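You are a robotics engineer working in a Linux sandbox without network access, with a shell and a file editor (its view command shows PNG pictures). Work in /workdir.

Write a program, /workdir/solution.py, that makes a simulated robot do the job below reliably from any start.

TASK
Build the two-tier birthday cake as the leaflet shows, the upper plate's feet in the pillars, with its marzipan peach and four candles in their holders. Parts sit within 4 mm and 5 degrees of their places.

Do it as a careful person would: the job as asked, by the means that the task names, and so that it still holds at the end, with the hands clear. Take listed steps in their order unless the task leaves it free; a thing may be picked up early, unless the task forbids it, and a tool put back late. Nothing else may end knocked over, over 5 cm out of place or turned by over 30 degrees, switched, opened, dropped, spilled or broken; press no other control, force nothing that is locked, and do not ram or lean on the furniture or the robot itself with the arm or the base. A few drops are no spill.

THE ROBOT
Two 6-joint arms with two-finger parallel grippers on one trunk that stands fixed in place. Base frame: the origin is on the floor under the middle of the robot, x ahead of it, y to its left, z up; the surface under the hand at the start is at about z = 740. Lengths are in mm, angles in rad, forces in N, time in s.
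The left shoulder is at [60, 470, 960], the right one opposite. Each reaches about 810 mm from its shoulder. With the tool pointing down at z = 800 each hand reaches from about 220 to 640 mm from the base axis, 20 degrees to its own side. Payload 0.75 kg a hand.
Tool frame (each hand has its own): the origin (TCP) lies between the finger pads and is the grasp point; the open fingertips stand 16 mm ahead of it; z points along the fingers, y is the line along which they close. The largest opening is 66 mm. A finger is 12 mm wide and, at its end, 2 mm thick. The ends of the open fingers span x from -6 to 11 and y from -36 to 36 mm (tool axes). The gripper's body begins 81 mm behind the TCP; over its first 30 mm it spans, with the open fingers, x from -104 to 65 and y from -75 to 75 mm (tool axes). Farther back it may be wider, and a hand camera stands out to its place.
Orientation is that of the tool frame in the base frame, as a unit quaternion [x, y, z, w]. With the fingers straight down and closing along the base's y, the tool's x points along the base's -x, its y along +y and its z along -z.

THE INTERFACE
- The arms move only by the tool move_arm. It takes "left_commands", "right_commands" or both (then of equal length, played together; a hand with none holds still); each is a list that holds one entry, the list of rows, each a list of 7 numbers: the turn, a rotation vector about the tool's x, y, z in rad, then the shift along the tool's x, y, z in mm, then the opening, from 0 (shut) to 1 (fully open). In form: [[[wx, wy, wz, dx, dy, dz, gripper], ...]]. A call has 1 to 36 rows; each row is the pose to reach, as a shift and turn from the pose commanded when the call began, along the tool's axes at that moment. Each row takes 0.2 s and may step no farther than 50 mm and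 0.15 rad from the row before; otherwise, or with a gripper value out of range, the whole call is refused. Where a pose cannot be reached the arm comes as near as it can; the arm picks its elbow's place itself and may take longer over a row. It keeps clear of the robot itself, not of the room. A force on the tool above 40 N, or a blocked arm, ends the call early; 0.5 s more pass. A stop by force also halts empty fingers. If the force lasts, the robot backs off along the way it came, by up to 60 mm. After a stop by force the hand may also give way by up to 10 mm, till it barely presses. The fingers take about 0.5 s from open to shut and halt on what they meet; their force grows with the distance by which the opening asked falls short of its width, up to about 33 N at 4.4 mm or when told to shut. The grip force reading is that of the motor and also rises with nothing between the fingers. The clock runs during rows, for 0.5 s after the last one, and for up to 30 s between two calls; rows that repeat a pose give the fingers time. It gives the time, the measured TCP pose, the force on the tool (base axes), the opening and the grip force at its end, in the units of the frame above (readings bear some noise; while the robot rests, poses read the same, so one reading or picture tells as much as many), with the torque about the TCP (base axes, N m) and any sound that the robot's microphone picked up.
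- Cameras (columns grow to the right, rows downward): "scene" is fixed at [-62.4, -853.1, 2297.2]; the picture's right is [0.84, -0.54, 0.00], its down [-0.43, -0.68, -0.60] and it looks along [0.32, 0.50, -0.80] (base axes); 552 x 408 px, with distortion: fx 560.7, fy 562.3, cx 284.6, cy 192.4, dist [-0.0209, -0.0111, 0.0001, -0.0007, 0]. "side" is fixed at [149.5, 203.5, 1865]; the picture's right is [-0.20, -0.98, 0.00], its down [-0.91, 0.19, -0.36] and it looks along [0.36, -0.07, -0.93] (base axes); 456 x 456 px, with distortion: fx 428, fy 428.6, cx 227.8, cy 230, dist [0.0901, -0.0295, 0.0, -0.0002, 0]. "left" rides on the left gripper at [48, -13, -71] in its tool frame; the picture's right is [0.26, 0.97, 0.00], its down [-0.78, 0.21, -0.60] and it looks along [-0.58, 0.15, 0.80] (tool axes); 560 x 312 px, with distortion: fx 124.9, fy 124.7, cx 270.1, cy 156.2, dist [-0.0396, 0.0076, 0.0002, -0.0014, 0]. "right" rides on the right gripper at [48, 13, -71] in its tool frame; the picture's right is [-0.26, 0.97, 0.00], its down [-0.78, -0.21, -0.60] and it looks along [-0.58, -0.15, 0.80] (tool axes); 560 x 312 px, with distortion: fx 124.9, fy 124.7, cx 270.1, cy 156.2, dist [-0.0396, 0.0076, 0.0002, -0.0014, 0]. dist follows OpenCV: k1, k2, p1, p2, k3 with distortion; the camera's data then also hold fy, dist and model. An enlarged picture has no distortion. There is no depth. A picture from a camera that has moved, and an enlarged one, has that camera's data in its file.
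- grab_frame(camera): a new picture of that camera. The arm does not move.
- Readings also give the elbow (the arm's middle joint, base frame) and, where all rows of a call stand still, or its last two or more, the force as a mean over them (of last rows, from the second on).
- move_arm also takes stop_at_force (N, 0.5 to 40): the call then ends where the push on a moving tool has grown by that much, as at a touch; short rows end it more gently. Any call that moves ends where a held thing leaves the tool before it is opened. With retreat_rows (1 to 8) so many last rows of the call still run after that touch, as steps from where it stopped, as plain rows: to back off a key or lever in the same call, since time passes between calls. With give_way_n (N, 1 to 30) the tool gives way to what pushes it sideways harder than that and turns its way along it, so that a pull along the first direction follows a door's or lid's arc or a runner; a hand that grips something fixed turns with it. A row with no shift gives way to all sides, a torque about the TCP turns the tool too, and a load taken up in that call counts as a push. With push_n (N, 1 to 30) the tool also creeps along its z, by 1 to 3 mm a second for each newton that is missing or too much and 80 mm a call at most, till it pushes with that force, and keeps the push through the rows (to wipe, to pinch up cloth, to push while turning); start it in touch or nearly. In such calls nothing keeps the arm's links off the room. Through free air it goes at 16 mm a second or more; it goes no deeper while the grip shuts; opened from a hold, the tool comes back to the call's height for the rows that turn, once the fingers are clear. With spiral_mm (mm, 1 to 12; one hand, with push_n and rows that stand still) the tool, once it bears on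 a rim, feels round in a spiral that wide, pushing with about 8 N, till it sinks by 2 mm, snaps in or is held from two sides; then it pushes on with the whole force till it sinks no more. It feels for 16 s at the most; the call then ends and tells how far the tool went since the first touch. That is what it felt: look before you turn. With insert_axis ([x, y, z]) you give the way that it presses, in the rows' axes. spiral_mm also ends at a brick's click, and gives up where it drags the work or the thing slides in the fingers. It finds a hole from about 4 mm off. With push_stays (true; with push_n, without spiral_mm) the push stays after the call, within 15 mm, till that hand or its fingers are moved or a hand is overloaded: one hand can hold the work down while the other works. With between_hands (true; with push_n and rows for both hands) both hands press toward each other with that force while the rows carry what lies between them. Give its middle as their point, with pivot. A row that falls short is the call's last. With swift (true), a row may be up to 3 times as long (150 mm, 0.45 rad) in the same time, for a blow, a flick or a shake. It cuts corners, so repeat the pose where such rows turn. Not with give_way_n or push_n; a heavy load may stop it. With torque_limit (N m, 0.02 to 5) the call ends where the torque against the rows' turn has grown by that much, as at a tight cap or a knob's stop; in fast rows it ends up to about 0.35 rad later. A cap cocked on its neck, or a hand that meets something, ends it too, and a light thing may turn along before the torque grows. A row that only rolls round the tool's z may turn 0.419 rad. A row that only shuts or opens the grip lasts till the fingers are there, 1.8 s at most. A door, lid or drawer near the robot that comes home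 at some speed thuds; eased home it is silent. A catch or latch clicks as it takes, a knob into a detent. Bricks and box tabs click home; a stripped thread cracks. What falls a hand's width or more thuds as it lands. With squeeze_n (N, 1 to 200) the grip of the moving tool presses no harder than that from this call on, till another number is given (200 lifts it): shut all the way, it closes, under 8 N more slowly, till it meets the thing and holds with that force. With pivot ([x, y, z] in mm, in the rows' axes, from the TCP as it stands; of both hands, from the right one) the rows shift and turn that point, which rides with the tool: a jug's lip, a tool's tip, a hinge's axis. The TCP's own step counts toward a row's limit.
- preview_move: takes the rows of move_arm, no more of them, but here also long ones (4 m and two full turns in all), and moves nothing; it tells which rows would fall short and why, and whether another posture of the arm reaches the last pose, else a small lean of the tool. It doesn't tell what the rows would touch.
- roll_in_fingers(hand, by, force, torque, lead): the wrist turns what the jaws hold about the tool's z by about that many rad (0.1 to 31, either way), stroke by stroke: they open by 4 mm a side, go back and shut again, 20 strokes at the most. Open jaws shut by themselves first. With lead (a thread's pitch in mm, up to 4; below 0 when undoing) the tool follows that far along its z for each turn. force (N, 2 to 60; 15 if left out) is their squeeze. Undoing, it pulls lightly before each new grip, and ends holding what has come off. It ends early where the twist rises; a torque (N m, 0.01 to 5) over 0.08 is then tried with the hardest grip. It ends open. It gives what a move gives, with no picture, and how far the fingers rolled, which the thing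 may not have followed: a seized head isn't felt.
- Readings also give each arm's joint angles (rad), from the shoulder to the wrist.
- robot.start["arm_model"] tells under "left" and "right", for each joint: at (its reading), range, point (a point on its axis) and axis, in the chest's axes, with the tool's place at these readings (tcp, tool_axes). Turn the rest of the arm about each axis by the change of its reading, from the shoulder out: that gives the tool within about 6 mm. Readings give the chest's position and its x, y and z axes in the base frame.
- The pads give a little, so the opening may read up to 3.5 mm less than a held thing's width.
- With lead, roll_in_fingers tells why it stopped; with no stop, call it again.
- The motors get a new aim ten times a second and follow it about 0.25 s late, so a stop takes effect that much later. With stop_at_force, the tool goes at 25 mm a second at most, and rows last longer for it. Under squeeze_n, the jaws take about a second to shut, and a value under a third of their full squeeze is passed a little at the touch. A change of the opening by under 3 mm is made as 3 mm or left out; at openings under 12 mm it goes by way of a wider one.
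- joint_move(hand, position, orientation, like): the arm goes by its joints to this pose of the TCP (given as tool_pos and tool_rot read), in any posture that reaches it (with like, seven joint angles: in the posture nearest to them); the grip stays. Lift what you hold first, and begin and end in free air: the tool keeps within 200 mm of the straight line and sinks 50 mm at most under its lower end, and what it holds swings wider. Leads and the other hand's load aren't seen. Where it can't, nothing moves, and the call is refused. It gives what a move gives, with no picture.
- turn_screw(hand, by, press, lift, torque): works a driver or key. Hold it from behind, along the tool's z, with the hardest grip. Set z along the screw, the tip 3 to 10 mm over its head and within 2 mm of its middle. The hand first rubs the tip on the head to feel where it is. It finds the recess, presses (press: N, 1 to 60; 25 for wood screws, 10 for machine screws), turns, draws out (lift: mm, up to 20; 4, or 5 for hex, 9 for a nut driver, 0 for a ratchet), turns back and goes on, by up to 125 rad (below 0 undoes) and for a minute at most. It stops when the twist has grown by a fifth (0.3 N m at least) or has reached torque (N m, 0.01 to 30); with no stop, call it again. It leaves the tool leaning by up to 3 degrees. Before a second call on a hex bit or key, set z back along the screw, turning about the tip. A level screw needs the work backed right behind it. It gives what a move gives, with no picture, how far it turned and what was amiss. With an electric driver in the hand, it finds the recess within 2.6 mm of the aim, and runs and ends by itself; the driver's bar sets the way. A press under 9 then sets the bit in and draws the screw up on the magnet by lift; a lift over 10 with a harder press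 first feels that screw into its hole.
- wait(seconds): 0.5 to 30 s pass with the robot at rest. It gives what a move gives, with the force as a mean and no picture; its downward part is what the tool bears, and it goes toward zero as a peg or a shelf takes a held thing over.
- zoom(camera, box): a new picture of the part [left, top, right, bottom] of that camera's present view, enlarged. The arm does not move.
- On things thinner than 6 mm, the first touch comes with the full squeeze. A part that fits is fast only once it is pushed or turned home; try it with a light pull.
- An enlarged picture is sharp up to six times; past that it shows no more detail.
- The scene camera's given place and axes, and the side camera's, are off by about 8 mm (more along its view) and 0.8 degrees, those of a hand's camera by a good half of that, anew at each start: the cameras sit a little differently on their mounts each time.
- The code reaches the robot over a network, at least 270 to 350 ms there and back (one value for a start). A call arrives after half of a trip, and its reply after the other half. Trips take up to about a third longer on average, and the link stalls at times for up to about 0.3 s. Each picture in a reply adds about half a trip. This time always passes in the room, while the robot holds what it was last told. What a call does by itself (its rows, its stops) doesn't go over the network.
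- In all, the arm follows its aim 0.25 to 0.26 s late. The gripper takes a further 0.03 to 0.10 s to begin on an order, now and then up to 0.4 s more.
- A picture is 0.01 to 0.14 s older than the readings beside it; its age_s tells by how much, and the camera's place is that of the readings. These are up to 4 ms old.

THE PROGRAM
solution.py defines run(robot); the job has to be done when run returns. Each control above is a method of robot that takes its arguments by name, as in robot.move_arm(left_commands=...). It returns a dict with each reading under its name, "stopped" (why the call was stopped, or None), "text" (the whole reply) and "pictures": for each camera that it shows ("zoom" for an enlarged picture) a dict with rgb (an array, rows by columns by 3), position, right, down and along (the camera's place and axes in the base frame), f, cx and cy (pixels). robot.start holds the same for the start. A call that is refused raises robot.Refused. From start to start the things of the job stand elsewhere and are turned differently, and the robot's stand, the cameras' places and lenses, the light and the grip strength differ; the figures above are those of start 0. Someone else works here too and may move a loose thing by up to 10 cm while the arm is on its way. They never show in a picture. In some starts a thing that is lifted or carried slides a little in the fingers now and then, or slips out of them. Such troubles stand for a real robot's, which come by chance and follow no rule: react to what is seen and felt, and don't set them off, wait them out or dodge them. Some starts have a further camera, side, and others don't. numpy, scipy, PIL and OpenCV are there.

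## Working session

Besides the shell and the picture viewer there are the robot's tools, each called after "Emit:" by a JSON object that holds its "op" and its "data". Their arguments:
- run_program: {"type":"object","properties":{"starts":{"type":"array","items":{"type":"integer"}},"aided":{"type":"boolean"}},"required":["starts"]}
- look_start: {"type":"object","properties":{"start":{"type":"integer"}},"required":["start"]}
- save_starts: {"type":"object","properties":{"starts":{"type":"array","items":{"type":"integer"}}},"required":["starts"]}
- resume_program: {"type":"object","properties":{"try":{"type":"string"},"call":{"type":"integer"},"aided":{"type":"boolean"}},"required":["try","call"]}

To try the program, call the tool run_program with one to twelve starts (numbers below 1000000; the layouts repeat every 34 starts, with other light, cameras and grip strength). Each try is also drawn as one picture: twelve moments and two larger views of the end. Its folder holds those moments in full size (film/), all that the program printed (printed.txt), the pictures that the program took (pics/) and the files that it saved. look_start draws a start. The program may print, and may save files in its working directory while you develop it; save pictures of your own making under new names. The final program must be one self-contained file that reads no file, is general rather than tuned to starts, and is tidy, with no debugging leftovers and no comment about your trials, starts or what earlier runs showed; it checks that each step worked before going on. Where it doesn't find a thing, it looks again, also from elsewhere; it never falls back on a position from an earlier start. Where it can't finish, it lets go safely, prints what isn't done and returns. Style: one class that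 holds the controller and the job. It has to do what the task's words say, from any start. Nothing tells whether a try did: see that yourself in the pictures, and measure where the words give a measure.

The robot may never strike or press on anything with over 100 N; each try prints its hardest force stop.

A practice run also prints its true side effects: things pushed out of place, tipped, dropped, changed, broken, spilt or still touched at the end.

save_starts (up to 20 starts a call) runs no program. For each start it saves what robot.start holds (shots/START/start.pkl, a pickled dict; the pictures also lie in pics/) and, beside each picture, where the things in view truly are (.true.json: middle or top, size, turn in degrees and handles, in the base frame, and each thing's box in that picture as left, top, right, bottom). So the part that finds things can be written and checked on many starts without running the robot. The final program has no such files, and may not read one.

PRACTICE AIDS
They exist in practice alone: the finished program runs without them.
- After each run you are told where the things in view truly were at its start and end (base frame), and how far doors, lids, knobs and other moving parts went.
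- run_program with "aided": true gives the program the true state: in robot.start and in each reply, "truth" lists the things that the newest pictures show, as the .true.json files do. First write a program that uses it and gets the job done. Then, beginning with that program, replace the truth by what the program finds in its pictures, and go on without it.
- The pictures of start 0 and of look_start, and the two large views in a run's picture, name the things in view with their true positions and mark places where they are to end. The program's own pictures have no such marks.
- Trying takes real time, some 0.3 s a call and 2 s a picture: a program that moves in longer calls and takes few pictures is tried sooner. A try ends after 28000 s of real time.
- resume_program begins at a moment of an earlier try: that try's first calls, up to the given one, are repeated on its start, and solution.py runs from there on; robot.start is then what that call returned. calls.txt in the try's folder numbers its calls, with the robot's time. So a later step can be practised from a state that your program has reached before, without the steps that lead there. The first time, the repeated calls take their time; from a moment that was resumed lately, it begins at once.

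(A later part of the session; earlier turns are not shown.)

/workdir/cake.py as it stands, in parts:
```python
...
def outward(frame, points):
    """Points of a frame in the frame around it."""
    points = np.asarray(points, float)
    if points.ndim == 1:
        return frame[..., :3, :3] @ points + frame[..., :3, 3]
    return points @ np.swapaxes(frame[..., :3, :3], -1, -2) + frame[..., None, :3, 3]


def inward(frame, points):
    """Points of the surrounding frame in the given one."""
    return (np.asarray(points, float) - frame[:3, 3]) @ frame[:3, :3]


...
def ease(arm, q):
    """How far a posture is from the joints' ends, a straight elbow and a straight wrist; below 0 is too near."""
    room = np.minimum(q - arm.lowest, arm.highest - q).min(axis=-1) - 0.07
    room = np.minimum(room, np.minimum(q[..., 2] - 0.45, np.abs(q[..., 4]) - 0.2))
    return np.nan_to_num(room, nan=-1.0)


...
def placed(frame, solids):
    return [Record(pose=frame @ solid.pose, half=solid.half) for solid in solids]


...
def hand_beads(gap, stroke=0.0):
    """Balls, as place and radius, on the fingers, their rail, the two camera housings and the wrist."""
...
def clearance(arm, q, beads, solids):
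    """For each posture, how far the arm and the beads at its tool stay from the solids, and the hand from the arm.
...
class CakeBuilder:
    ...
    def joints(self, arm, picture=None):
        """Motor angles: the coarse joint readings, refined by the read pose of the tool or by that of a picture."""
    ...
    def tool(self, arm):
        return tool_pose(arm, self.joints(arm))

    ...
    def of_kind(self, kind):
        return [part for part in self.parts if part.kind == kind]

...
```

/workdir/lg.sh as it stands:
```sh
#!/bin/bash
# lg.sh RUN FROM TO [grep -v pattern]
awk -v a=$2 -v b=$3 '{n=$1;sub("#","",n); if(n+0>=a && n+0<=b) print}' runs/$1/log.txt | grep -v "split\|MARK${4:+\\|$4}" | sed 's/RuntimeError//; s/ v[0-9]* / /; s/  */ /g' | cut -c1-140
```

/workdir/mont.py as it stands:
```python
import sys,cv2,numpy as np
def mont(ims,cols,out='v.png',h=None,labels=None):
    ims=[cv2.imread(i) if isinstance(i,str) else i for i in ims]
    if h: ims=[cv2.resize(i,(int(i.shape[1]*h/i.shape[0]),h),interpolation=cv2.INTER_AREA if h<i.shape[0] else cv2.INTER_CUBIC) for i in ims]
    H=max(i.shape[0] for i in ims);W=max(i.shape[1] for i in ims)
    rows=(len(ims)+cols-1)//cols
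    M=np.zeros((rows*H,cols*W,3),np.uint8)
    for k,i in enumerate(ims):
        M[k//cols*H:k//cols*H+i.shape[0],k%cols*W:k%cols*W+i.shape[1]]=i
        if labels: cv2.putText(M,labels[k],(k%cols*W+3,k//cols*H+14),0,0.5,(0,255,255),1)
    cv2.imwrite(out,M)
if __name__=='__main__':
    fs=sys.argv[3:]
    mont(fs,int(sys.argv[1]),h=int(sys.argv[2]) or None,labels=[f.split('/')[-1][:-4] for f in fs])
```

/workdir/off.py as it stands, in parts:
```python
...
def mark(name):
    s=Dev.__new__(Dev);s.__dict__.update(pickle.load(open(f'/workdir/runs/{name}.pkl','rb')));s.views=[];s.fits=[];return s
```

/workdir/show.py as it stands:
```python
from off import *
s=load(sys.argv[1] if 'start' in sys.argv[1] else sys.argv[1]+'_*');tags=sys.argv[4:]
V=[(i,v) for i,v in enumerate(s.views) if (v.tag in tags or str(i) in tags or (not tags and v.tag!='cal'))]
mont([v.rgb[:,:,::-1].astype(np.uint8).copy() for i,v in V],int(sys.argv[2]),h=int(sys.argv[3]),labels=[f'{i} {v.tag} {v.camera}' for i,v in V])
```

Emit:
{"op": "run_program", "data": {"starts": [82,85,87,91,95,100,101,72]}}

```text
start 82: the program ran to its end; ended at 2233 s after 1625 calls; force stops 0; side effects: none; picture: runs/051_start82/film.png
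truly, at the start (base frame, mm): cake pillar middle [461.0, 242.0, 803.0], turned -76.0 degrees; cake pillar middle [473.0, 194.0, 803.0], turned -76.0 degrees; cake pillar middle [509.0, 255.0, 803.0], turned -76.0 degrees; cake pillar middle [522.0, 206.0, 803.0], turned -76.0 degrees; small cake middle [676.0, 407.0, 804.0], turned -100.0 degrees; candle holder middle [423.0, -111.0, 748.0], turned -130.0 degrees; birthday candle middle [568.0, -181.0, 776.0], turned -88.0 degrees; candle holder middle [509.0, -112.0, 748.0], turned 81.0 degrees; birthday candle middle [569.0, -226.0, 776.0], turned -88.0 degrees; candle holder middle [483.0, -230.0, 748.0], turned -144.0 degrees; birthday candle middle [570.0, -271.0, 776.0], turned -88.0 degrees; candle holder middle [666.0, -155.0, 748.0], turned 1.0 degrees; birthday candle middle [572.0, -316.0, 776.0], turned -88.0 degrees; marzipan peach middle [421.0, -295.0, 749.0], turned 34.0 degrees; pillar block middle [491.0, 224.0, 760.0], turned -76.0 degrees; large cake middle [579.0, 30.0, 781.0], turned -90.0 degrees
truly, at the end (base frame, mm): cake pillar middle [622.0, -13.0, 815.0], turned -59.0 degrees; cake pillar middle [621.0, 72.0, 815.0], turned -76.0 degrees; cake pillar middle [536.0, 72.0, 815.0], turned -4.0 degrees; cake pillar middle [537.0, -12.0, 815.0], turned -161.0 degrees; small cake middle [580.0, 29.0, 891.0], turned -90.0 degrees; candle holder middle [611.0, 29.0, 917.0], turned -16.0 degrees; birthday candle middle [580.0, -2.0, 952.0], turned -57.0 degrees; candle holder middle [580.0, 61.0, 917.0], turned -7.0 degrees; birthday candle middle [407.0, -20.0, 743.0], turned 14.0 degrees; candle holder middle [580.0, -2.0, 917.0], turned 175.0 degrees; birthday candle middle [596.0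, -290.0, 776.0], turned -101.0 degrees; candle holder middle [549.0, 29.0, 917.0], turned -117.0 degrees; birthday candle middle [611.0, 29.0, 952.0], turned -112.0 degrees; marzipan peach middle [579.0, 29.0, 923.0], turned -139.0 degrees; large cake middle [579.0, 30.0, 781.0], turned -90.0 degrees; candle block middle [572.0, -283.0, 753.0], turned -99.0 degrees
#942 v147 SETBACK RuntimeError('the right hand missed the holder') ['fill', 'fetch', 'pick']
 #991 v152 SETBACK RuntimeError('the right hand missed the holder') ['fill', 'fetch', 'pick']
 #1181 v171 SETBACK RuntimeError('the right hand missed the candle') ['fill', 'fetch', 'pick']
 #1237 v177 SETBACK RuntimeError('the right hand missed the candle') ['fill', 'fetch', 'pick']
 #1291 v184 SETBACK RuntimeError('the right hand missed the candle') ['fill', 'fetch', 'pick']
 #1408 v202 SETBACK RuntimeError('the right hand missed the candle') ['fill', 'fetch', 'pick']
 #1530 v222 SETBACK RuntimeError('the candle does not lie as it did') ['fill', 'fetch', 'pick']
 #1625 v232 SETBACK RuntimeError('the candle does not lie as it did') ['fill', 'fetch', 'pick']

start 85: the program ran to its end; ended at 1706 s after 1350 calls; force stops 0; side effects: none; picture: runs/051_start85/film.png
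truly, at the start (base frame, mm): cake pillar middle [419.0, 289.0, 803.0], turned -91.0 degrees; cake pillar middle [418.0, 239.0, 803.0], turned -91.0 degrees; cake pillar middle [469.0, 288.0, 803.0], turned -91.0 degrees; cake pillar middle [468.0, 238.0, 803.0], turned -91.0 degrees; small cake middle [673.0, 316.0, 804.0], turned -118.0 degrees; candle holder middle [550.0, -96.0, 748.0], turned 170.0 degrees; birthday candle middle [509.0, -113.0, 776.0], turned -90.0 degrees; candle holder middle [402.0, -64.0, 748.0], turned -13.0 degrees; birthday candle middle [509.0, -158.0, 776.0], turned -90.0 degrees; candle holder middle [553.0, -280.0, 748.0], turned -86.0 degrees; birthday candle middle [509.0, -203.0, 776.0], turned -90.0 degrees; candle holder middle [505.0, -331.0, 748.0], turned -55.0 degrees; birthday candle middle [509.0, -248.0, 776.0], turned -90.0 degrees; marzipan peach middle [553.0, -455.0, 749.0], turned 108.0 degrees; candle block middle [484.0, -200.0, 753.0], turned -90.0 degrees; large cake middle [529.0, 80.0, 781.0], turned -90.0 degrees
truly, at the end (base frame, mm): cake pillar middle [487.0, 123.0, 815.0], turned -105.0 degrees; cake pillar middle [572.0, 38.0, 815.0], turned -162.0 degrees; cake pillar middle [487.0, 38.0, 815.0], turned -81.0 degrees; cake pillar middle [571.0, 123.0, 815.0], turned -95.0 degrees; small cake middle [529.0, 80.0, 891.0], turned -90.0 degrees; candle holder middle [499.0, 80.0, 917.0], turned 99.0 degrees; birthday candle middle [561.0, 81.0, 952.0], turned -60.0 degrees; candle holder middle [561.0, 81.0, 917.0], turned 30.0 degrees; birthday candle middle [530.0, 48.0, 952.0], turned -66.0 degrees; candle holder middle [530.0, 111.0, 917.0], turned 113.0 degrees; birthday candle middle [530.0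, 111.0, 952.0], turned -48.0 degrees; candle holder middle [530.0, 48.0, 917.0], turned 142.0 degrees; birthday candle middle [499.0, 80.0, 952.0], turned -162.0 degrees; marzipan peach middle [530.0, 80.0, 923.0], turned 100.0 degrees; pillar block middle [443.0, 264.0, 760.0], turned -91.0 degrees; candle block middle [485.0, -200.0, 753.0], turned -90.0 degrees
#472 v91 SETBACK RuntimeError('the pillar does not go into its seat') ['fill', 'insert']
 The cake is built.

start 87: the program ran to its end; ended at 1734 s after 1378 calls; force stops 0; side effects: none; picture: runs/051_start87/film.png
truly, at the start (base frame, mm): cake pillar middle [431.0, 328.0, 803.0], turned -84.0 degrees; cake pillar middle [436.0, 278.0, 803.0], turned -84.0 degrees; cake pillar middle [481.0, 333.0, 803.0], turned -84.0 degrees; cake pillar middle [486.0, 284.0, 803.0], turned -84.0 degrees; small cake middle [716.0, 435.0, 804.0], turned -107.0 degrees; candle holder middle [613.0, -215.0, 748.0], turned 103.0 degrees; birthday candle middle [547.0, -114.0, 776.0], turned -92.0 degrees; candle holder middle [426.0, -83.0, 747.0], turned -122.0 degrees; birthday candle middle [546.0, -159.0, 776.0], turned -92.0 degrees; candle holder middle [435.0, 17.0, 748.0], turned -153.0 degrees; birthday candle middle [545.0, -204.0, 776.0], turned -92.0 degrees; candle holder middle [646.0, -152.0, 748.0], turned 166.0 degrees; birthday candle middle [543.0, -249.0, 776.0], turned -92.0 degrees; marzipan peach middle [436.0, -106.0, 749.0], turned 151.0 degrees; candle block middle [520.0, -201.0, 753.0], turned -92.0 degrees; pillar block middle [459.0, 306.0, 760.0], turned -84.0 degrees
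truly, at the end (base frame, mm): cake pillar middle [621.0, 37.0, 815.0], turned -59.0 degrees; cake pillar middle [622.0, 122.0, 815.0], turned -83.0 degrees; cake pillar middle [536.0, 123.0, 815.0], turned 9.0 degrees; cake pillar middle [536.0, 38.0, 815.0], turned -157.0 degrees; small cake middle [579.0, 79.0, 891.0], turned -91.0 degrees; candle holder middle [579.0, 110.0, 917.0], turned -32.0 degrees; birthday candle middle [579.0, 49.0, 952.0], turned -74.0 degrees; candle holder middle [610.0, 80.0, 917.0], turned 113.0 degrees; birthday candle middle [610.0, 79.0, 952.0], turned -42.0 degrees; candle holder middle [579.0, 49.0, 917.0], turned 173.0 degrees; birthday candle middle [547.0, 80.0, 952.0], turned -43.0 degrees; candle holder middle [547.0, 80.0, 917.0], turned -158.0 degrees; birthday candle middle [579.0, 110.0, 952.0], turned -49.0 degrees; marzipan peach middle [579.0, 80.0, 923.0], turned -87.0 degrees; pillar block middle [458.0, 306.0, 760.0], turned -83.0 degrees; candle block middle [521.0, -201.0, 753.0], turned -92.0 degrees
#1173 v179 SETBACK RuntimeError('the candle does not go into its seat') ['fill', 'insert']
 The cake is built.

start 91: the program ran to its end; ended at 1502 s after 1229 calls; force stops 0; side effects: none; picture: runs/051_start91/film.png
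truly, at the start (base frame, mm): cake pillar middle [396.0, 247.0, 803.0], turned -82.0 degrees; cake pillar middle [402.0, 198.0, 803.0], turned -82.0 degrees; cake pillar middle [445.0, 254.0, 803.0], turned -82.0 degrees; cake pillar middle [452.0, 204.0, 803.0], turned -82.0 degrees; small cake middle [504.0, 401.0, 804.0], turned -55.0 degrees; candle holder middle [418.0, -310.0, 748.0], turned -164.0 degrees; birthday candle middle [509.0, -163.0, 776.0], turned -90.0 degrees; candle holder middle [561.0, -243.0, 748.0], turned 46.0 degrees; birthday candle middle [509.0, -208.0, 776.0], turned -90.0 degrees; candle holder middle [369.0, -37.0, 748.0], turned -164.0 degrees; birthday candle middle [509.0, -253.0, 776.0], turned -90.0 degrees; candle holder middle [366.0, -209.0, 748.0], turned 46.0 degrees; birthday candle middle [509.0, -298.0, 776.0], turned -90.0 degrees; marzipan peach middle [646.0, -338.0, 757.0], turned -169.0 degrees; pillar block middle [424.0, 226.0, 760.0], turned -82.0 degrees; large cake middle [529.0, 30.0, 781.0], turned -90.0 degrees
truly, at the end (base frame, mm): cake pillar middle [571.0, 73.0, 815.0], turned -63.0 degrees; cake pillar middle [486.0, -12.0, 815.0], turned -79.0 degrees; cake pillar middle [571.0, -12.0, 815.0], turned -80.0 degrees; cake pillar middle [487.0, 73.0, 815.0], turned -102.0 degrees; small cake middle [529.0, 31.0, 891.0], turned -90.0 degrees; candle holder middle [530.0, 62.0, 917.0], turned 32.0 degrees; birthday candle middle [560.0, 31.0, 952.0], turned -60.0 degrees; candle holder middle [498.0, 32.0, 917.0], turned 73.0 degrees; birthday candle middle [529.0, 0.0, 952.0], turned -68.0 degrees; candle holder middle [560.0, 31.0, 917.0], turned 30.0 degrees; birthday candle middle [530.0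, 62.0, 952.0], turned -43.0 degrees; candle holder middle [529.0, 0.0, 917.0], turned 140.0 degrees; birthday candle middle [498.0, 31.0, 952.0], turned -62.0 degrees; marzipan peach middle [529.0, 32.0, 923.0], turned -142.0 degrees; wooden riser middle [505.0, 402.0, 763.0], turned -54.0 degrees; pillar block middle [425.0, 225.0, 760.0], turned -81.0 degrees
The cake is built.

start 95: the program ran to its end; ended at 1776 s after 1325 calls; force stops 0; side effects: none; picture: runs/051_start95/film.png
truly, at the start (base frame, mm): cake pillar middle [406.0, 277.0, 803.0], turned -109.0 degrees; cake pillar middle [390.0, 230.0, 803.0], turned -109.0 degrees; cake pillar middle [453.0, 261.0, 803.0], turned -109.0 degrees; cake pillar middle [437.0, 213.0, 803.0], turned -109.0 degrees; small cake middle [618.0, 416.0, 804.0], turned -96.0 degrees; candle holder middle [389.0, -102.0, 748.0], turned -60.0 degrees; birthday candle middle [509.0, -163.0, 776.0], turned -90.0 degrees; candle holder middle [560.0, -296.0, 748.0], turned 35.0 degrees; birthday candle middle [509.0, -208.0, 776.0], turned -90.0 degrees; candle holder middle [436.0, -302.0, 763.0], turned -5.0 degrees; birthday candle middle [509.0, -253.0, 776.0], turned -90.0 degrees; candle holder middle [403.0, -268.0, 748.0], turned -8.0 degrees; birthday candle middle [509.0, -298.0, 776.0], turned -90.0 degrees; marzipan peach middle [599.0, -319.0, 749.0], turned 130.0 degrees; pillar block middle [421.0, 245.0, 760.0], turned -109.0 degrees; large cake middle [529.0, 30.0, 781.0], turned -90.0 degrees
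truly, at the end (base frame, mm): cake pillar middle [571.0, -13.0, 815.0], turned -67.0 degrees; cake pillar middle [571.0, 72.0, 815.0], turned -98.0 degrees; cake pillar middle [486.0, 73.0, 815.0], turned 4.0 degrees; cake pillar middle [486.0, -12.0, 815.0], turned -164.0 degrees; small cake middle [529.0, 30.0, 891.0], turned -90.0 degrees; candle holder middle [560.0, 29.0, 917.0], turned -45.0 degrees; birthday candle middle [560.0, 29.0, 952.0], turned -60.0 degrees; candle holder middle [529.0, -2.0, 917.0], turned 146.0 degrees; birthday candle middle [529.0, -2.0, 952.0], turned -68.0 degrees; candle holder middle [498.0, 30.0, 917.0], turned 8.0 degrees; birthday candle middle [530.0, 61.0, 952.0], turned -53.0 degrees; candle holder middle [530.0, 61.0, 917.0], turned 23.0 degrees; birthday candle middle [498.0, 30.0, 952.0], turned -135.0 degrees; marzipan peach middle [529.0, 30.0, 923.0], turned 13.0 degrees; pillar block middle [421.0, 245.0, 760.0], turned -108.0 degrees; candle block middle [484.0, -250.0, 753.0], turned -90.0 degrees
#839 v134 SETBACK RuntimeError('the holder does not lie as it did') ['fill', 'fetch', 'pick']
 The cake is built.

start 100: the program ran to its end; ended at 1576 s after 1246 calls; force stops 0; side effects: none; picture: runs/051_start100/film.png
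truly, at the start (base frame, mm): cake pillar middle [450.0, 356.0, 803.0], turned -78.0 degrees; cake pillar middle [461.0, 307.0, 803.0], turned -78.0 degrees; cake pillar middle [499.0, 367.0, 803.0], turned -78.0 degrees; cake pillar middle [510.0, 318.0, 803.0], turned -78.0 degrees; small cake middle [634.0, 491.0, 804.0], turned -86.0 degrees; candle holder middle [367.0, 226.0, 748.0], turned -160.0 degrees; birthday candle middle [487.0, -61.0, 776.0], turned -95.0 degrees; candle holder middle [409.0, -292.0, 748.0], turned 75.0 degrees; birthday candle middle [483.0, -106.0, 776.0], turned -95.0 degrees; candle holder middle [612.0, -117.0, 748.0], turned -105.0 degrees; birthday candle middle [480.0, -151.0, 776.0], turned -95.0 degrees; candle holder middle [548.0, -251.0, 748.0], turned 12.0 degrees; birthday candle middle [476.0, -196.0, 776.0], turned -95.0 degrees; marzipan peach middle [550.0, -118.0, 749.0], turned 104.0 degrees; candle block middle [455.0, -147.0, 753.0], turned -95.0 degrees; large cake middle [529.0, 130.0, 781.0], turned -90.0 degrees
truly, at the end (base frame, mm): cake pillar middle [571.0, 173.0, 815.0], turned -46.0 degrees; cake pillar middle [486.0, 88.0, 815.0], turned -99.0 degrees; cake pillar middle [571.0, 88.0, 815.0], turned -45.0 degrees; cake pillar middle [487.0, 172.0, 815.0], turned -94.0 degrees; small cake middle [529.0, 130.0, 891.0], turned -90.0 degrees; candle holder middle [560.0, 130.0, 917.0], turned -34.0 degrees; birthday candle middle [560.0, 130.0, 952.0], turned -167.0 degrees; candle holder middle [528.0, 160.0, 917.0], turned -37.0 degrees; birthday candle middle [529.0, 98.0, 952.0], turned -60.0 degrees; candle holder middle [497.0, 129.0, 917.0], turned 155.0 degrees; birthday candle middle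 [528.0, 160.0, 952.0], turned 92.0 degrees; candle holder middle [529.0, 98.0, 917.0], turned 146.0 degrees; birthday candle middle [497.0, 129.0, 952.0], turned 168.0 degrees; marzipan peach middle [529.0, 129.0, 923.0], turned 56.0 degrees; pillar block middle [479.0, 337.0, 760.0], turned -78.0 degrees; candle block middle [456.0, -146.0, 753.0], turned -95.0 degrees
The cake is built.

start 101: the program ran to its end; ended at 1530 s after 1205 calls; force stops 0; side effects: none; picture: runs/051_start101/film.png
truly, at the start (base frame, mm): cake pillar middle [564.0, 239.0, 803.0], turned -57.0 degrees; cake pillar middle [591.0, 197.0, 803.0], turned -57.0 degrees; cake pillar middle [606.0, 266.0, 803.0], turned -57.0 degrees; cake pillar middle [633.0, 224.0, 803.0], turned -57.0 degrees; small cake middle [481.0, 415.0, 804.0], turned -110.0 degrees; candle holder middle [435.0, -431.0, 748.0], turned 110.0 degrees; birthday candle middle [524.0, -181.0, 776.0], turned -92.0 degrees; candle holder middle [574.0, -147.0, 748.0], turned -156.0 degrees; birthday candle middle [522.0, -226.0, 776.0], turned -92.0 degrees; candle holder middle [388.0, -282.0, 748.0], turned -76.0 degrees; birthday candle middle [521.0, -271.0, 776.0], turned -92.0 degrees; candle holder middle [596.0, -201.0, 748.0], turned 19.0 degrees; birthday candle middle [519.0, -316.0, 776.0], turned -92.0 degrees; marzipan peach middle [315.0, -213.0, 749.0], turned 0.0 degrees; large cake middle [529.0, 30.0, 781.0], turned -90.0 degrees; pillar block middle [598.0, 232.0, 760.0], turned -57.0 degrees
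truly, at the end (base frame, mm): cake pillar middle [572.0, 72.0, 815.0], turned -42.0 degrees; cake pillar middle [486.0, -12.0, 815.0], turned -73.0 degrees; cake pillar middle [571.0, -12.0, 815.0], turned -45.0 degrees; cake pillar middle [486.0, 73.0, 815.0], turned -92.0 degrees; small cake middle [529.0, 30.0, 891.0], turned 180.0 degrees; candle holder middle [529.0, -2.0, 917.0], turned 157.0 degrees; birthday candle middle [560.0, 29.0, 952.0], turned -61.0 degrees; candle holder middle [498.0, 29.0, 917.0], turned 111.0 degrees; birthday candle middle [529.0, -2.0, 952.0], turned -71.0 degrees; candle holder middle [560.0, 29.0, 917.0], turned 157.0 degrees; birthday candle middle [530.0, 61.0, 952.0], turned -53.0 degrees; candle holder middle [530.0, 61.0, 917.0], turned -49.0 degrees; birthday candle middle [498.0, 29.0, 952.0], turned -174.0 degrees; marzipan peach middle [529.0, 29.0, 923.0], turned -65.0 degrees; wooden riser middle [482.0, 415.0, 763.0], turned -110.0 degrees; candle block middle [496.0, -268.0, 753.0], turned -92.0 degrees
The cake is built.

start 72: the program ran to its end; ended at 1626 s after 1285 calls; force stops 0; side effects: none; picture: runs/051_start72/film.png
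truly, at the start (base frame, mm): cake pillar middle [430.0, 341.0, 803.0], turned -124.0 degrees; cake pillar middle [402.0, 299.0, 803.0], turned -124.0 degrees; cake pillar middle [471.0, 313.0, 803.0], turned -124.0 degrees; cake pillar middle [443.0, 271.0, 803.0], turned -124.0 degrees; small cake middle [662.0, 294.0, 804.0], turned -87.0 degrees; candle holder middle [533.0, -289.0, 748.0], turned -74.0 degrees; birthday candle middle [456.0, -90.0, 776.0], turned -75.0 degrees; candle holder middle [424.0, -282.0, 748.0], turned -177.0 degrees; birthday candle middle [468.0, -134.0, 776.0], turned -75.0 degrees; candle holder middle [569.0, -339.0, 748.0], turned -137.0 degrees; birthday candle middle [480.0, -177.0, 776.0], turned -75.0 degrees; candle holder middle [398.0, -329.0, 748.0], turned -15.0 degrees; birthday candle middle [491.0, -221.0, 776.0], turned -75.0 degrees; marzipan peach middle [536.0, -387.0, 749.0], turned -35.0 degrees; large cake middle [529.0, 80.0, 781.0], turned -90.0 degrees; pillar block middle [436.0, 306.0, 760.0], turned -124.0 degrees
truly, at the end (base frame, mm): cake pillar middle [571.0, 122.0, 815.0], turned -101.0 degrees; cake pillar middle [486.0, 37.0, 815.0], turned -92.0 degrees; cake pillar middle [571.0, 37.0, 815.0], turned -107.0 degrees; cake pillar middle [486.0, 122.0, 815.0], turned -125.0 degrees; small cake middle [527.0, 80.0, 891.0], turned -90.0 degrees; candle holder middle [496.0, 80.0, 917.0], turned 76.0 degrees; birthday candle middle [558.0, 80.0, 952.0], turned -13.0 degrees; candle holder middle [527.0, 111.0, 917.0], turned 57.0 degrees; birthday candle middle [528.0, 48.0, 952.0], turned -52.0 degrees; candle holder middle [558.0, 80.0, 917.0], turned 16.0 degrees; birthday candle middle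 [527.0, 111.0, 952.0], turned -46.0 degrees; candle holder middle [528.0, 49.0, 917.0], turned -177.0 degrees; birthday candle middle [497.0, 80.0, 952.0], turned -53.0 degrees; marzipan peach middle [527.0, 80.0, 923.0], turned -117.0 degrees; pillar block middle [437.0, 306.0, 760.0], turned -124.0 degrees; candle block middle [455.0, -179.0, 753.0], turned -75.0 degrees
The cake is built.
```

```bash
cd /workdir; grep -E "calibrated|surveyed" runs/051_start82/log.txt; ./lg.sh 051_start82 630 1630 "confirm\|sight_load\|seat slid\|track\|release" | grep -v "^#[0-9]* at \[ \?-\?[01]\.[0-9]* *-\?[01]\.[0-9]* *-\?[01]\." | cut -c1-125
```

```text
#121 v30 calibrated 25 0.62 [array([574.56,  40.8 ]), array([666.19, 419.5 ])]
#222 v52 surveyed {'candle block': [545.3, -260.0], 'pillar block': [483.4, 233.4], 'leaflet': [739.4, -229.6]}
#630 f38 pick peach [417.9, -294.3, 752.4] t72.5@-118 [0.78] d [ 0.4 -0.2 -0.3]
#644 gap 24.3 4.1
#644 INSERT peach 0 head 24 [575.16 40.56 919.79] [ 0.91 0.83 1.05 1.9 -0.5 -1.75]
#685 PICK holder left [414.0, -96.8, 746.9] t89.3@141 worth 3.56 w15.0 slope 61 inpart 25 head -70 camup False
#697 f42 pick holder [413.5, -96.7, 747.0] t89.3@141 [0.59] d [-0.5 0.1 0.1]
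#707 gap 13.3 32.5
#707 INSERT holder 0 head -84 [605.65 41.53 919.79] [ 0.4 1.01 0.69 1.24 1.03 -1.52]
#749 PICK holder right [477.2, -213.7, 747.8] t90.4@127 worth 4.31 w15.0 slope 50 inpart 35 head -27 camup False
#759 f46 pick holder [477.5, -214.1, 748.0] t90.4@127 [0.62] d [ 0.3 -0.4 0.2]
#777 gap 12.9 32.6
#777 INSERT holder 3 head 66 [575.23 9.96 919.79] [ 0.63 0.77 1.06 0.79 0.56 -1.05]
#815 PICK holder right [515.8, -103.2, 747.6] t89.5@-9 worth 0.87 w15.0 slope 71 inpart -15 head 25 camup False
#823 f50 pick holder [515.8, -103.4, 747.6] t89.5@-9 [0.56] d [ 0. -0.1 0. ]
#836 gap 13.7 33.2
#865 f51 study holder [297.1, 6.4, 746.8] t90.9@-1 [0.52 0.37] d [-0.4 1.8 0.4]
#865 f52 study holder [297.1, 6.5, 746.9] t91.0@-1 [0.52 0.37] d [-0. 0. -0.]
#870 f53 study holder [297.3, 6.3, 746.6] t89.4@-0 [0.51 0.34 0.46] d [-0.2 1.7 0.1]
#870 f54 study holder [297.3, 6.2, 746.6] t89.4@-0 [0.51 0.34 0.46] d [ 0. -0. -0.]
#870 PICK holder left [297.3, 6.2, 746.6] t89.4@-0 worth 4.34 w15.0 slope 71 inpart 15 head -142 camup False
#874 f55 pick holder [297.6, 6.3, 746.7] t89.4@-0 [0.59] d [0.3 0. 0.1]
#886 gap 13.7 33.3
#886 INSERT holder 1 head -84 [574.51 71.65 919.79] [ 0.35 0.84 1.14 1.6 1.03 -1.95]
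#924 PICK holder right [665.4, -152.1, 748.3] t89.7@-88 worth 3.21 w15.0 slope 61 inpart 15 head 34 camup True
#934 f59 pick holder [665.1, -152.4, 747.9] t89.7@-88 [0.55] d [-0.3 -0.3 -0.4]
#941 at [1.1 0.9 6.3] 0.5
#942 gap 0.0 26.0
#942 SETBACK ('the right hand missed the holder') ['fill', 'fetch', 'pick']
#978 f64 study holder [671.7, -149.2, 747.7] t89.5@-84 [0.53 0.51] d [ 6.6 3.2 -0.2]
#978 f65 study holder [671.9, -149.1, 747.5] t89.5@-84 [0.53 0.51] d [ 0. 0. -0.1]
#978 PICK holder right [671.9, -149.1, 747.5] t89.5@-84 worth -0.14 w4.6 slope 56 inpart 15 head 33 camup True
#982 f66 pick holder [672.0, -149.3, 747.4] t89.5@-84 [0.56] d [ 0.1 -0.2 -0.1]
#991 gap 0.0 22.7
#991 SETBACK ('the right hand missed the holder') ['fill', 'fetch', 'pick']
#1029 f71 study holder [677.9, -151.9, 749.8] t80.8@-113 [0.14 0.21] d [ 5.9 -2.6 2.3]
#1029 f72 study holder [690.6, -153.9, 747.8] t88.7@-73 [0.57 0.48] d [ 0. 0. -0.1]
#1029 SHOVE holder [690.6, -153.9, 747.8] t88.7@-73
#1057 pushed to [ 708.52 -214.98 747.78]
#1066 f73 study holder [714.2, -206.0, 748.1] t87.6@-60 [0.54 0.44] d [5.7 9. 0.3]
#1066 f74 study holder [714.5, -205.8, 747.8] t88.5@-59 [0.54 0.45] d [ 0. 0.1 -0.1]
#1066 PICK holder right [714.5, -205.8, 747.8] t88.5@-59 worth 0.25 w31.0 slope 51 inpart -0 head 29 camup False
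#1070 f75 pick holder [714.6, -206.1, 747.8] t88.5@-59 [0.62] d [ 0.1 -0.3 0.1]
#1084 gap 30.0 32.9
#1092 at [0.1 0.8 3. ] 0.2
#1113 f76 study holder [328.3, 2.8, 746.7] t89.0@-0 [0.46 0.46] d [-0.4 2.2 -0.5]
#1113 f77 study holder [328.3, 2.8, 746.7] t88.8@-0 [0.46 0.46] d [-0. -0. 0.]
#1113 PICK holder left [328.3, 2.8, 746.7] t89.0@-0 worth 4.29 w15.0 slope 70 inpart 15 head -136 camup False
#1118 f78 pick holder [328.2, 3.0, 746.7] t89.0@-0 [0.55] d [-0. 0.2 -0. ]
#1129 gap 13.7 33.2
#1129 INSERT holder 2 head -18 [544.48 39.57 920.31] [ 0.87 0.63 1.54 -1.92 0.6 2.22]
#1165 PICK candle right [566.2, -170.9, 786.0] t0.0@0 worth 4.45 w6.0 slope 25 inpart 25 head -9 camup False
#1176 f82 pick candle [565.1, -177.6, 784.7] t0.0@-0 [0.49] d [-1. -6.7 -1.3]
#1181 gap 0.0 26.0
#1181 SETBACK ('the right hand missed the candle') ['fill', 'fetch', 'pick']
#1219 f88 study candle [566.4, -176.4, 788.7] t38.1@14 [0.02 0.26] d [1.2 1.2 3.9]
#1219 f89 study candle [608.2, -192.8, 785.7] t1.7@-3 [0.44 0.39] d [-0.1 0. 0. ]
#1225 f90 study candle [564.7, -174.6, 787.4] t78.7@-23 [0.19 0.1 0.04] d [-0.4 3. 2.6]
#1225 f91 study candle [608.3, -192.8, 786.1] t2.3@114 [0.49 0.4 0.31] d [-0. -0. -0.]
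#1225 PICK candle right [568.3, -215.8, 786.0] t0.0@0 worth 4.45 w6.0 slope 25 inpart 25 head -15 camup False
#1232 f92 pick candle [566.8, -218.7, 784.7] t0.0@-0 [0.5] d [-1.5 -2.9 -1.3]
#1237 gap 0.0 25.8
#1237 SETBACK ('the right hand missed the candle') ['fill', 'fetch', 'pick']
#1273 f98 study candle [567.9, -220.5, 786.1] t53.9@51 [0.03 0.18] d [ 1.1 -1.8 1.5]
#1273 f99 study candle [601.7, -235.1, 764.4] t175.4@-56 [0.38 0.34] d [ 0.1 0. -0. ]
#1278 f100 study candle [564.7, -220.6, 788.5] t60.4@96 [0. 0.13 0. ] d [-2.1 -1.9 3.9]
#1278 f101 study candle [600.6, -233.8, 785.9] t6.1@133 [0.33 0.32 0.32] d [ 0. 0. -0.]
#1281 f102 study candle [567.5, -219.5, 779.9] t34.7@140 [0. 0.07 0. 0.12] d [ 0.7 -0.8 -4.8]
#1281 f103 study candle [600.5, -235.6, 764.0] t175.1@-81 [0.37 0.33 0.35 0.25] d [ 0. 0.1 -0.1]
#1281 PICK candle right [570.4, -260.8, 786.0] t0.0@0 worth 4.45 w6.0 slope 25 inpart 25 head -21 camup False
#1286 f104 pick candle [568.0, -266.1, 785.2] t0.0@-0 [0.6] d [-2.4 -5.4 -0.8]
#1291 gap 0.0 26.2
#1291 SETBACK ('the right hand missed the candle') ['fill', 'fetch', 'pick']
#1327 f110 study candle [568.1, -267.0, 783.4] t42.6@67 [0.11 0. ] d [ 0.1 -0.9 -1.8]
#1327 f111 study candle [594.4, -281.5, 786.2] t0.7@112 [0.39 0.18] d [-0. 0. -0.]
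#1331 f112 study candle [568.7, -264.4, 786.1] t32.9@-118 [0.06 0. 0.1 ] d [0.7 1.7 1. ]
#1331 f113 study candle [593.9, -281.9, 785.6] t0.6@61 [0.38 0.17 0.31] d [ 0. -0. -0.]
#1335 f114 study candle [574.7, -260.6, 779.2] t15.5@123 [ 0.1 0. -0. 0.47] d [ 6.7 5.6 -6. ]
#1335 f115 study candle [588.1, -325.5, 785.8] t2.0@-30 [0.69 0.44 0.4 0.35] d [ 0.1 -0.2 0. ]
#1335 PICK candle right [588.1, -325.5, 785.8] t2.0@-30 worth 4.45 w6.0 slope 25 inpart 25 head 55 camup False
#1341 f116 pick candle [587.8, -325.2, 786.4] t2.0@-30 [0.7] d [-0.2 0.3 0.6]
#1351 gap 4.6 33.1
#1351 INSERT candle 0 head 60 [605.91 40.47 922.5 ] [ 0.66 0.87 0.86 -2.31 -0.49 2.15]
#1396 PICK candle right [572.5, -305.7, 786.0] t0.0@0 worth 4.49 w6.0 slope 25 inpart 25 head -21 camup False
#1403 f121 pick candle [572.6, -305.6, 786.6] t0.0@-0 [0.29] d [0.1 0.1 0.6]
#1408 gap 0.0 25.4
#1408 SETBACK ('the right hand missed the candle') ['fill', 'fetch', 'pick']
#1441 f127 study candle [570.9, -301.9, 792.7] t44.5@81 [0.21 0.09] d [-1.7 3.7 6.1]
#1441 f128 study candle [593.5, -281.3, 785.5] t1.7@-4 [0.33 0.35] d [-0. -0.1 0. ]
#1446 f129 study candle [570.8, -302.0, 792.8] t44.6@81 [0.21 0.09 0. ] d [-1.9 3.7 6.2]
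#1446 f130 study candle [593.6, -281.1, 785.4] t2.1@-17 [0.33 0.34 0.36] d [ 0. 0. -0.1]
#1449 f131 study candle [570.9, -300.6, 792.2] t41.4@77 [0.22 0.11 0. 0. ] d [-1.8 5. 5.6]
#1449 f132 study candle [593.2, -281.0, 764.4] t178.6@171 [0.37 0.33 0.37 0.3 ] d [-0.4 1.2 -0. ]
#1449 PICK candle right [608.3, -192.8, 786.1] t2.3@114 worth 4.48 w6.0 slope 34 inpart 35 head -11 camup False
#1454 f133 pick candle [608.4, -192.2, 786.0] t2.3@114 [0.54] d [ 0.2 0.6 -0.1]
#1466 gap 4.6 32.8
#1466 INSERT candle 3 head 18 [575.8 8.65 922.05] [ 0.88 0.77 0.94 -0.79 0.68 0.97]
#1518 f138 study candle [575.6, 8.8, 961.1] t2.9@-84 [0.55 0.7 ] d [-0. 0.2 3.6]
#1518 f139 study candle [575.5, 8.7, 961.2] t2.0@-70 [0.55 0.66] d [-0.1 0.3 -0.9]
#1518 PICK candle right [600.5, -235.6, 764.0] t175.1@-81 worth -0.44 w6.0 slope 60 inpart -55 head 101 camup True
#1530 f140 pick candle [600.1, -238.6, 760.5] t175.1@-81 [0.35] d [-0.4 -2.9 -3.5]
#1530 gap 14.4 0.1
#1530 SETBACK ('the candle does not lie as it did') ['fill', 'fetch', 'pick']
#1561 f146 study candle [600.5, -235.2, 764.4] t175.2@-62 [0.38 0.35] d [0. 0.4 0.4]
#1561 f147 study candle [599.8, -233.7, 786.4] t4.8@132 [0.34 0.32] d [-0. -0. -0.]
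#1566 f148 study candle [600.5, -235.2, 764.4] t175.2@-59 [0.38 0.33 0.33] d [0. 0.5 0.3]
#1566 f149 study candle [599.6, -233.7, 786.1] t5.0@128 [0.34 0.32 0.31] d [-0. -0. -0.]
#1569 f150 study candle [600.5, -235.1, 764.3] t175.3@-59 [0.38 0.33 0.33 0.2 ] d [-0. 0.5 0.3]
#1569 f151 study candle [599.5, -233.7, 786.0] t4.7@119 [0.34 0.31 0.31 0.18] d [-0. 0. -0.]
#1569 PICK candle right [600.5, -235.1, 764.3] t175.3@-59 worth -0.46 w6.0 slope 59 inpart -55 head 104 camup True
#1574 f152 pick candle [600.7, -235.9, 762.1] t175.3@-59 [0.35] d [ 0.3 -0.8 -2.3]
#1583 at [ 5.8 0.7 15.8] 1.6
#1589 gap 4.6 33.3
#1619 f153 study candle [327.7, -21.4, 743.3] t89.9@105 [0.77 0.77] d [ 4.4 -2.2 -4.2]
#1619 f154 study candle [333.2, -41.3, 742.6] t90.8@-75 [0.82 0.82] d [ 0. -0. 0.]
#1619 PICK candle right [333.2, -41.3, 742.6] t90.8@-75 worth 4.10 w6.0 slope 63 inpart 25 head 121 camup False
#1625 f155 pick candle [335.3, -41.5, 742.0] t90.8@-75 [0.04] d [ 2.2 -0.2 -0.7]
#1625 gap 15.2 0.1
#1625 SETBACK ('the candle does not lie as it did') ['fill', 'fetch', 'pick']
```

```bash
cd /workdir; ls runs/051_start82/*.pkl | tr '\n' ' ' | sed 's/runs.051_start82.//g'; cat > t7.py <<'E'
from off import *
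s=mark('051_start82/m942');a=s.R;T=s.tool(a);print(T)
for p in s.of_kind('candle'):
    print('top in tool',inward(T,outward(p.pose,60*UP)),inward(T,outward(p.pose,66*UP)),inward(T,outward(p.pose,25*UP)),clearance(a,s.joints(a)[None],hand_beads(24,9),placed(p.pose,SOLIDS['candle'])))
for n in ('candle block','large cake','small cake','leaflet'): print(n,clearance(a,s.joints(a)[None],hand_beads(24,9),placed(s.places[n],SOLIDS[n])))
print(s.joints(a),ease(a,s.joints(a)),s.reading['right_contact_force'],s.reading['right_ft_torque'])
E
python3 t7.py; sed -n 930,943p runs/051_start82/calls.txt | tr '\n' ';'; python3 show.py 051_start82 3 250 146 149 150 151 154 155
```

```text
m1029.pkl m1165.pkl m1181.pkl m1237.pkl m1291.pkl m1396.pkl m1408.pkl m1518.pkl m1530.pkl m1625.pkl m222.pkl m283.pkl m351.pkl m425.pkl m487.pkl m621.pkl m685.pkl m749.pkl m815.pkl m924.pkl m942.pkl m991.pkl state.pkl [[   0.16   -0.89    0.42  664.57]
 [  -0.96   -0.04    0.27 -153.47]
 [  -0.22   -0.45   -0.86  770.44]
 [   0.      0.      0.      1.  ]]
top in tool [ -7.19  72.38 -77.21] [ -8.54  69.67 -82.39] [  0.65  88.2  -46.99] [1.23]
top in tool [ 36.35  72.52 -88.59] [ 35.    69.81 -93.77] [ 44.19  88.34 -58.37] [3.02]
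top in tool [ 79.89  72.66 -99.96] [  78.54   69.95 -105.14] [ 87.73  88.48 -69.74] [25.]
top in tool [ 123.43   72.79 -111.33] [ 122.08   70.08 -116.51] [131.27  88.61 -81.11] [25.]
candle block [25.]
large cake [25.]
small cake [25.]
leaflet [25.]
[ 0.47  1.09  0.84  0.04  0.66 -1.26] 0.06552515568083345 [6.2, 3.0, 13.3] [-0.04, 0.23, -0.06]
930 1243.5 s joint_move;931 1244.6 s joint_move;932 1245.8 s joint_move;933 1247.0 s joint_move;934 1248.0 s joint_move;935 1249.2 s joint_move;936 1250.2 s joint_move;937 1252.0 s move_arm;938 1253.0 s joint_move;939 1254.7 s move_arm;940 1255.8 s joint_move;941 1257.5 s move_arm;942 1258.6 s joint_move;943 1259.8 s joint_move;
```

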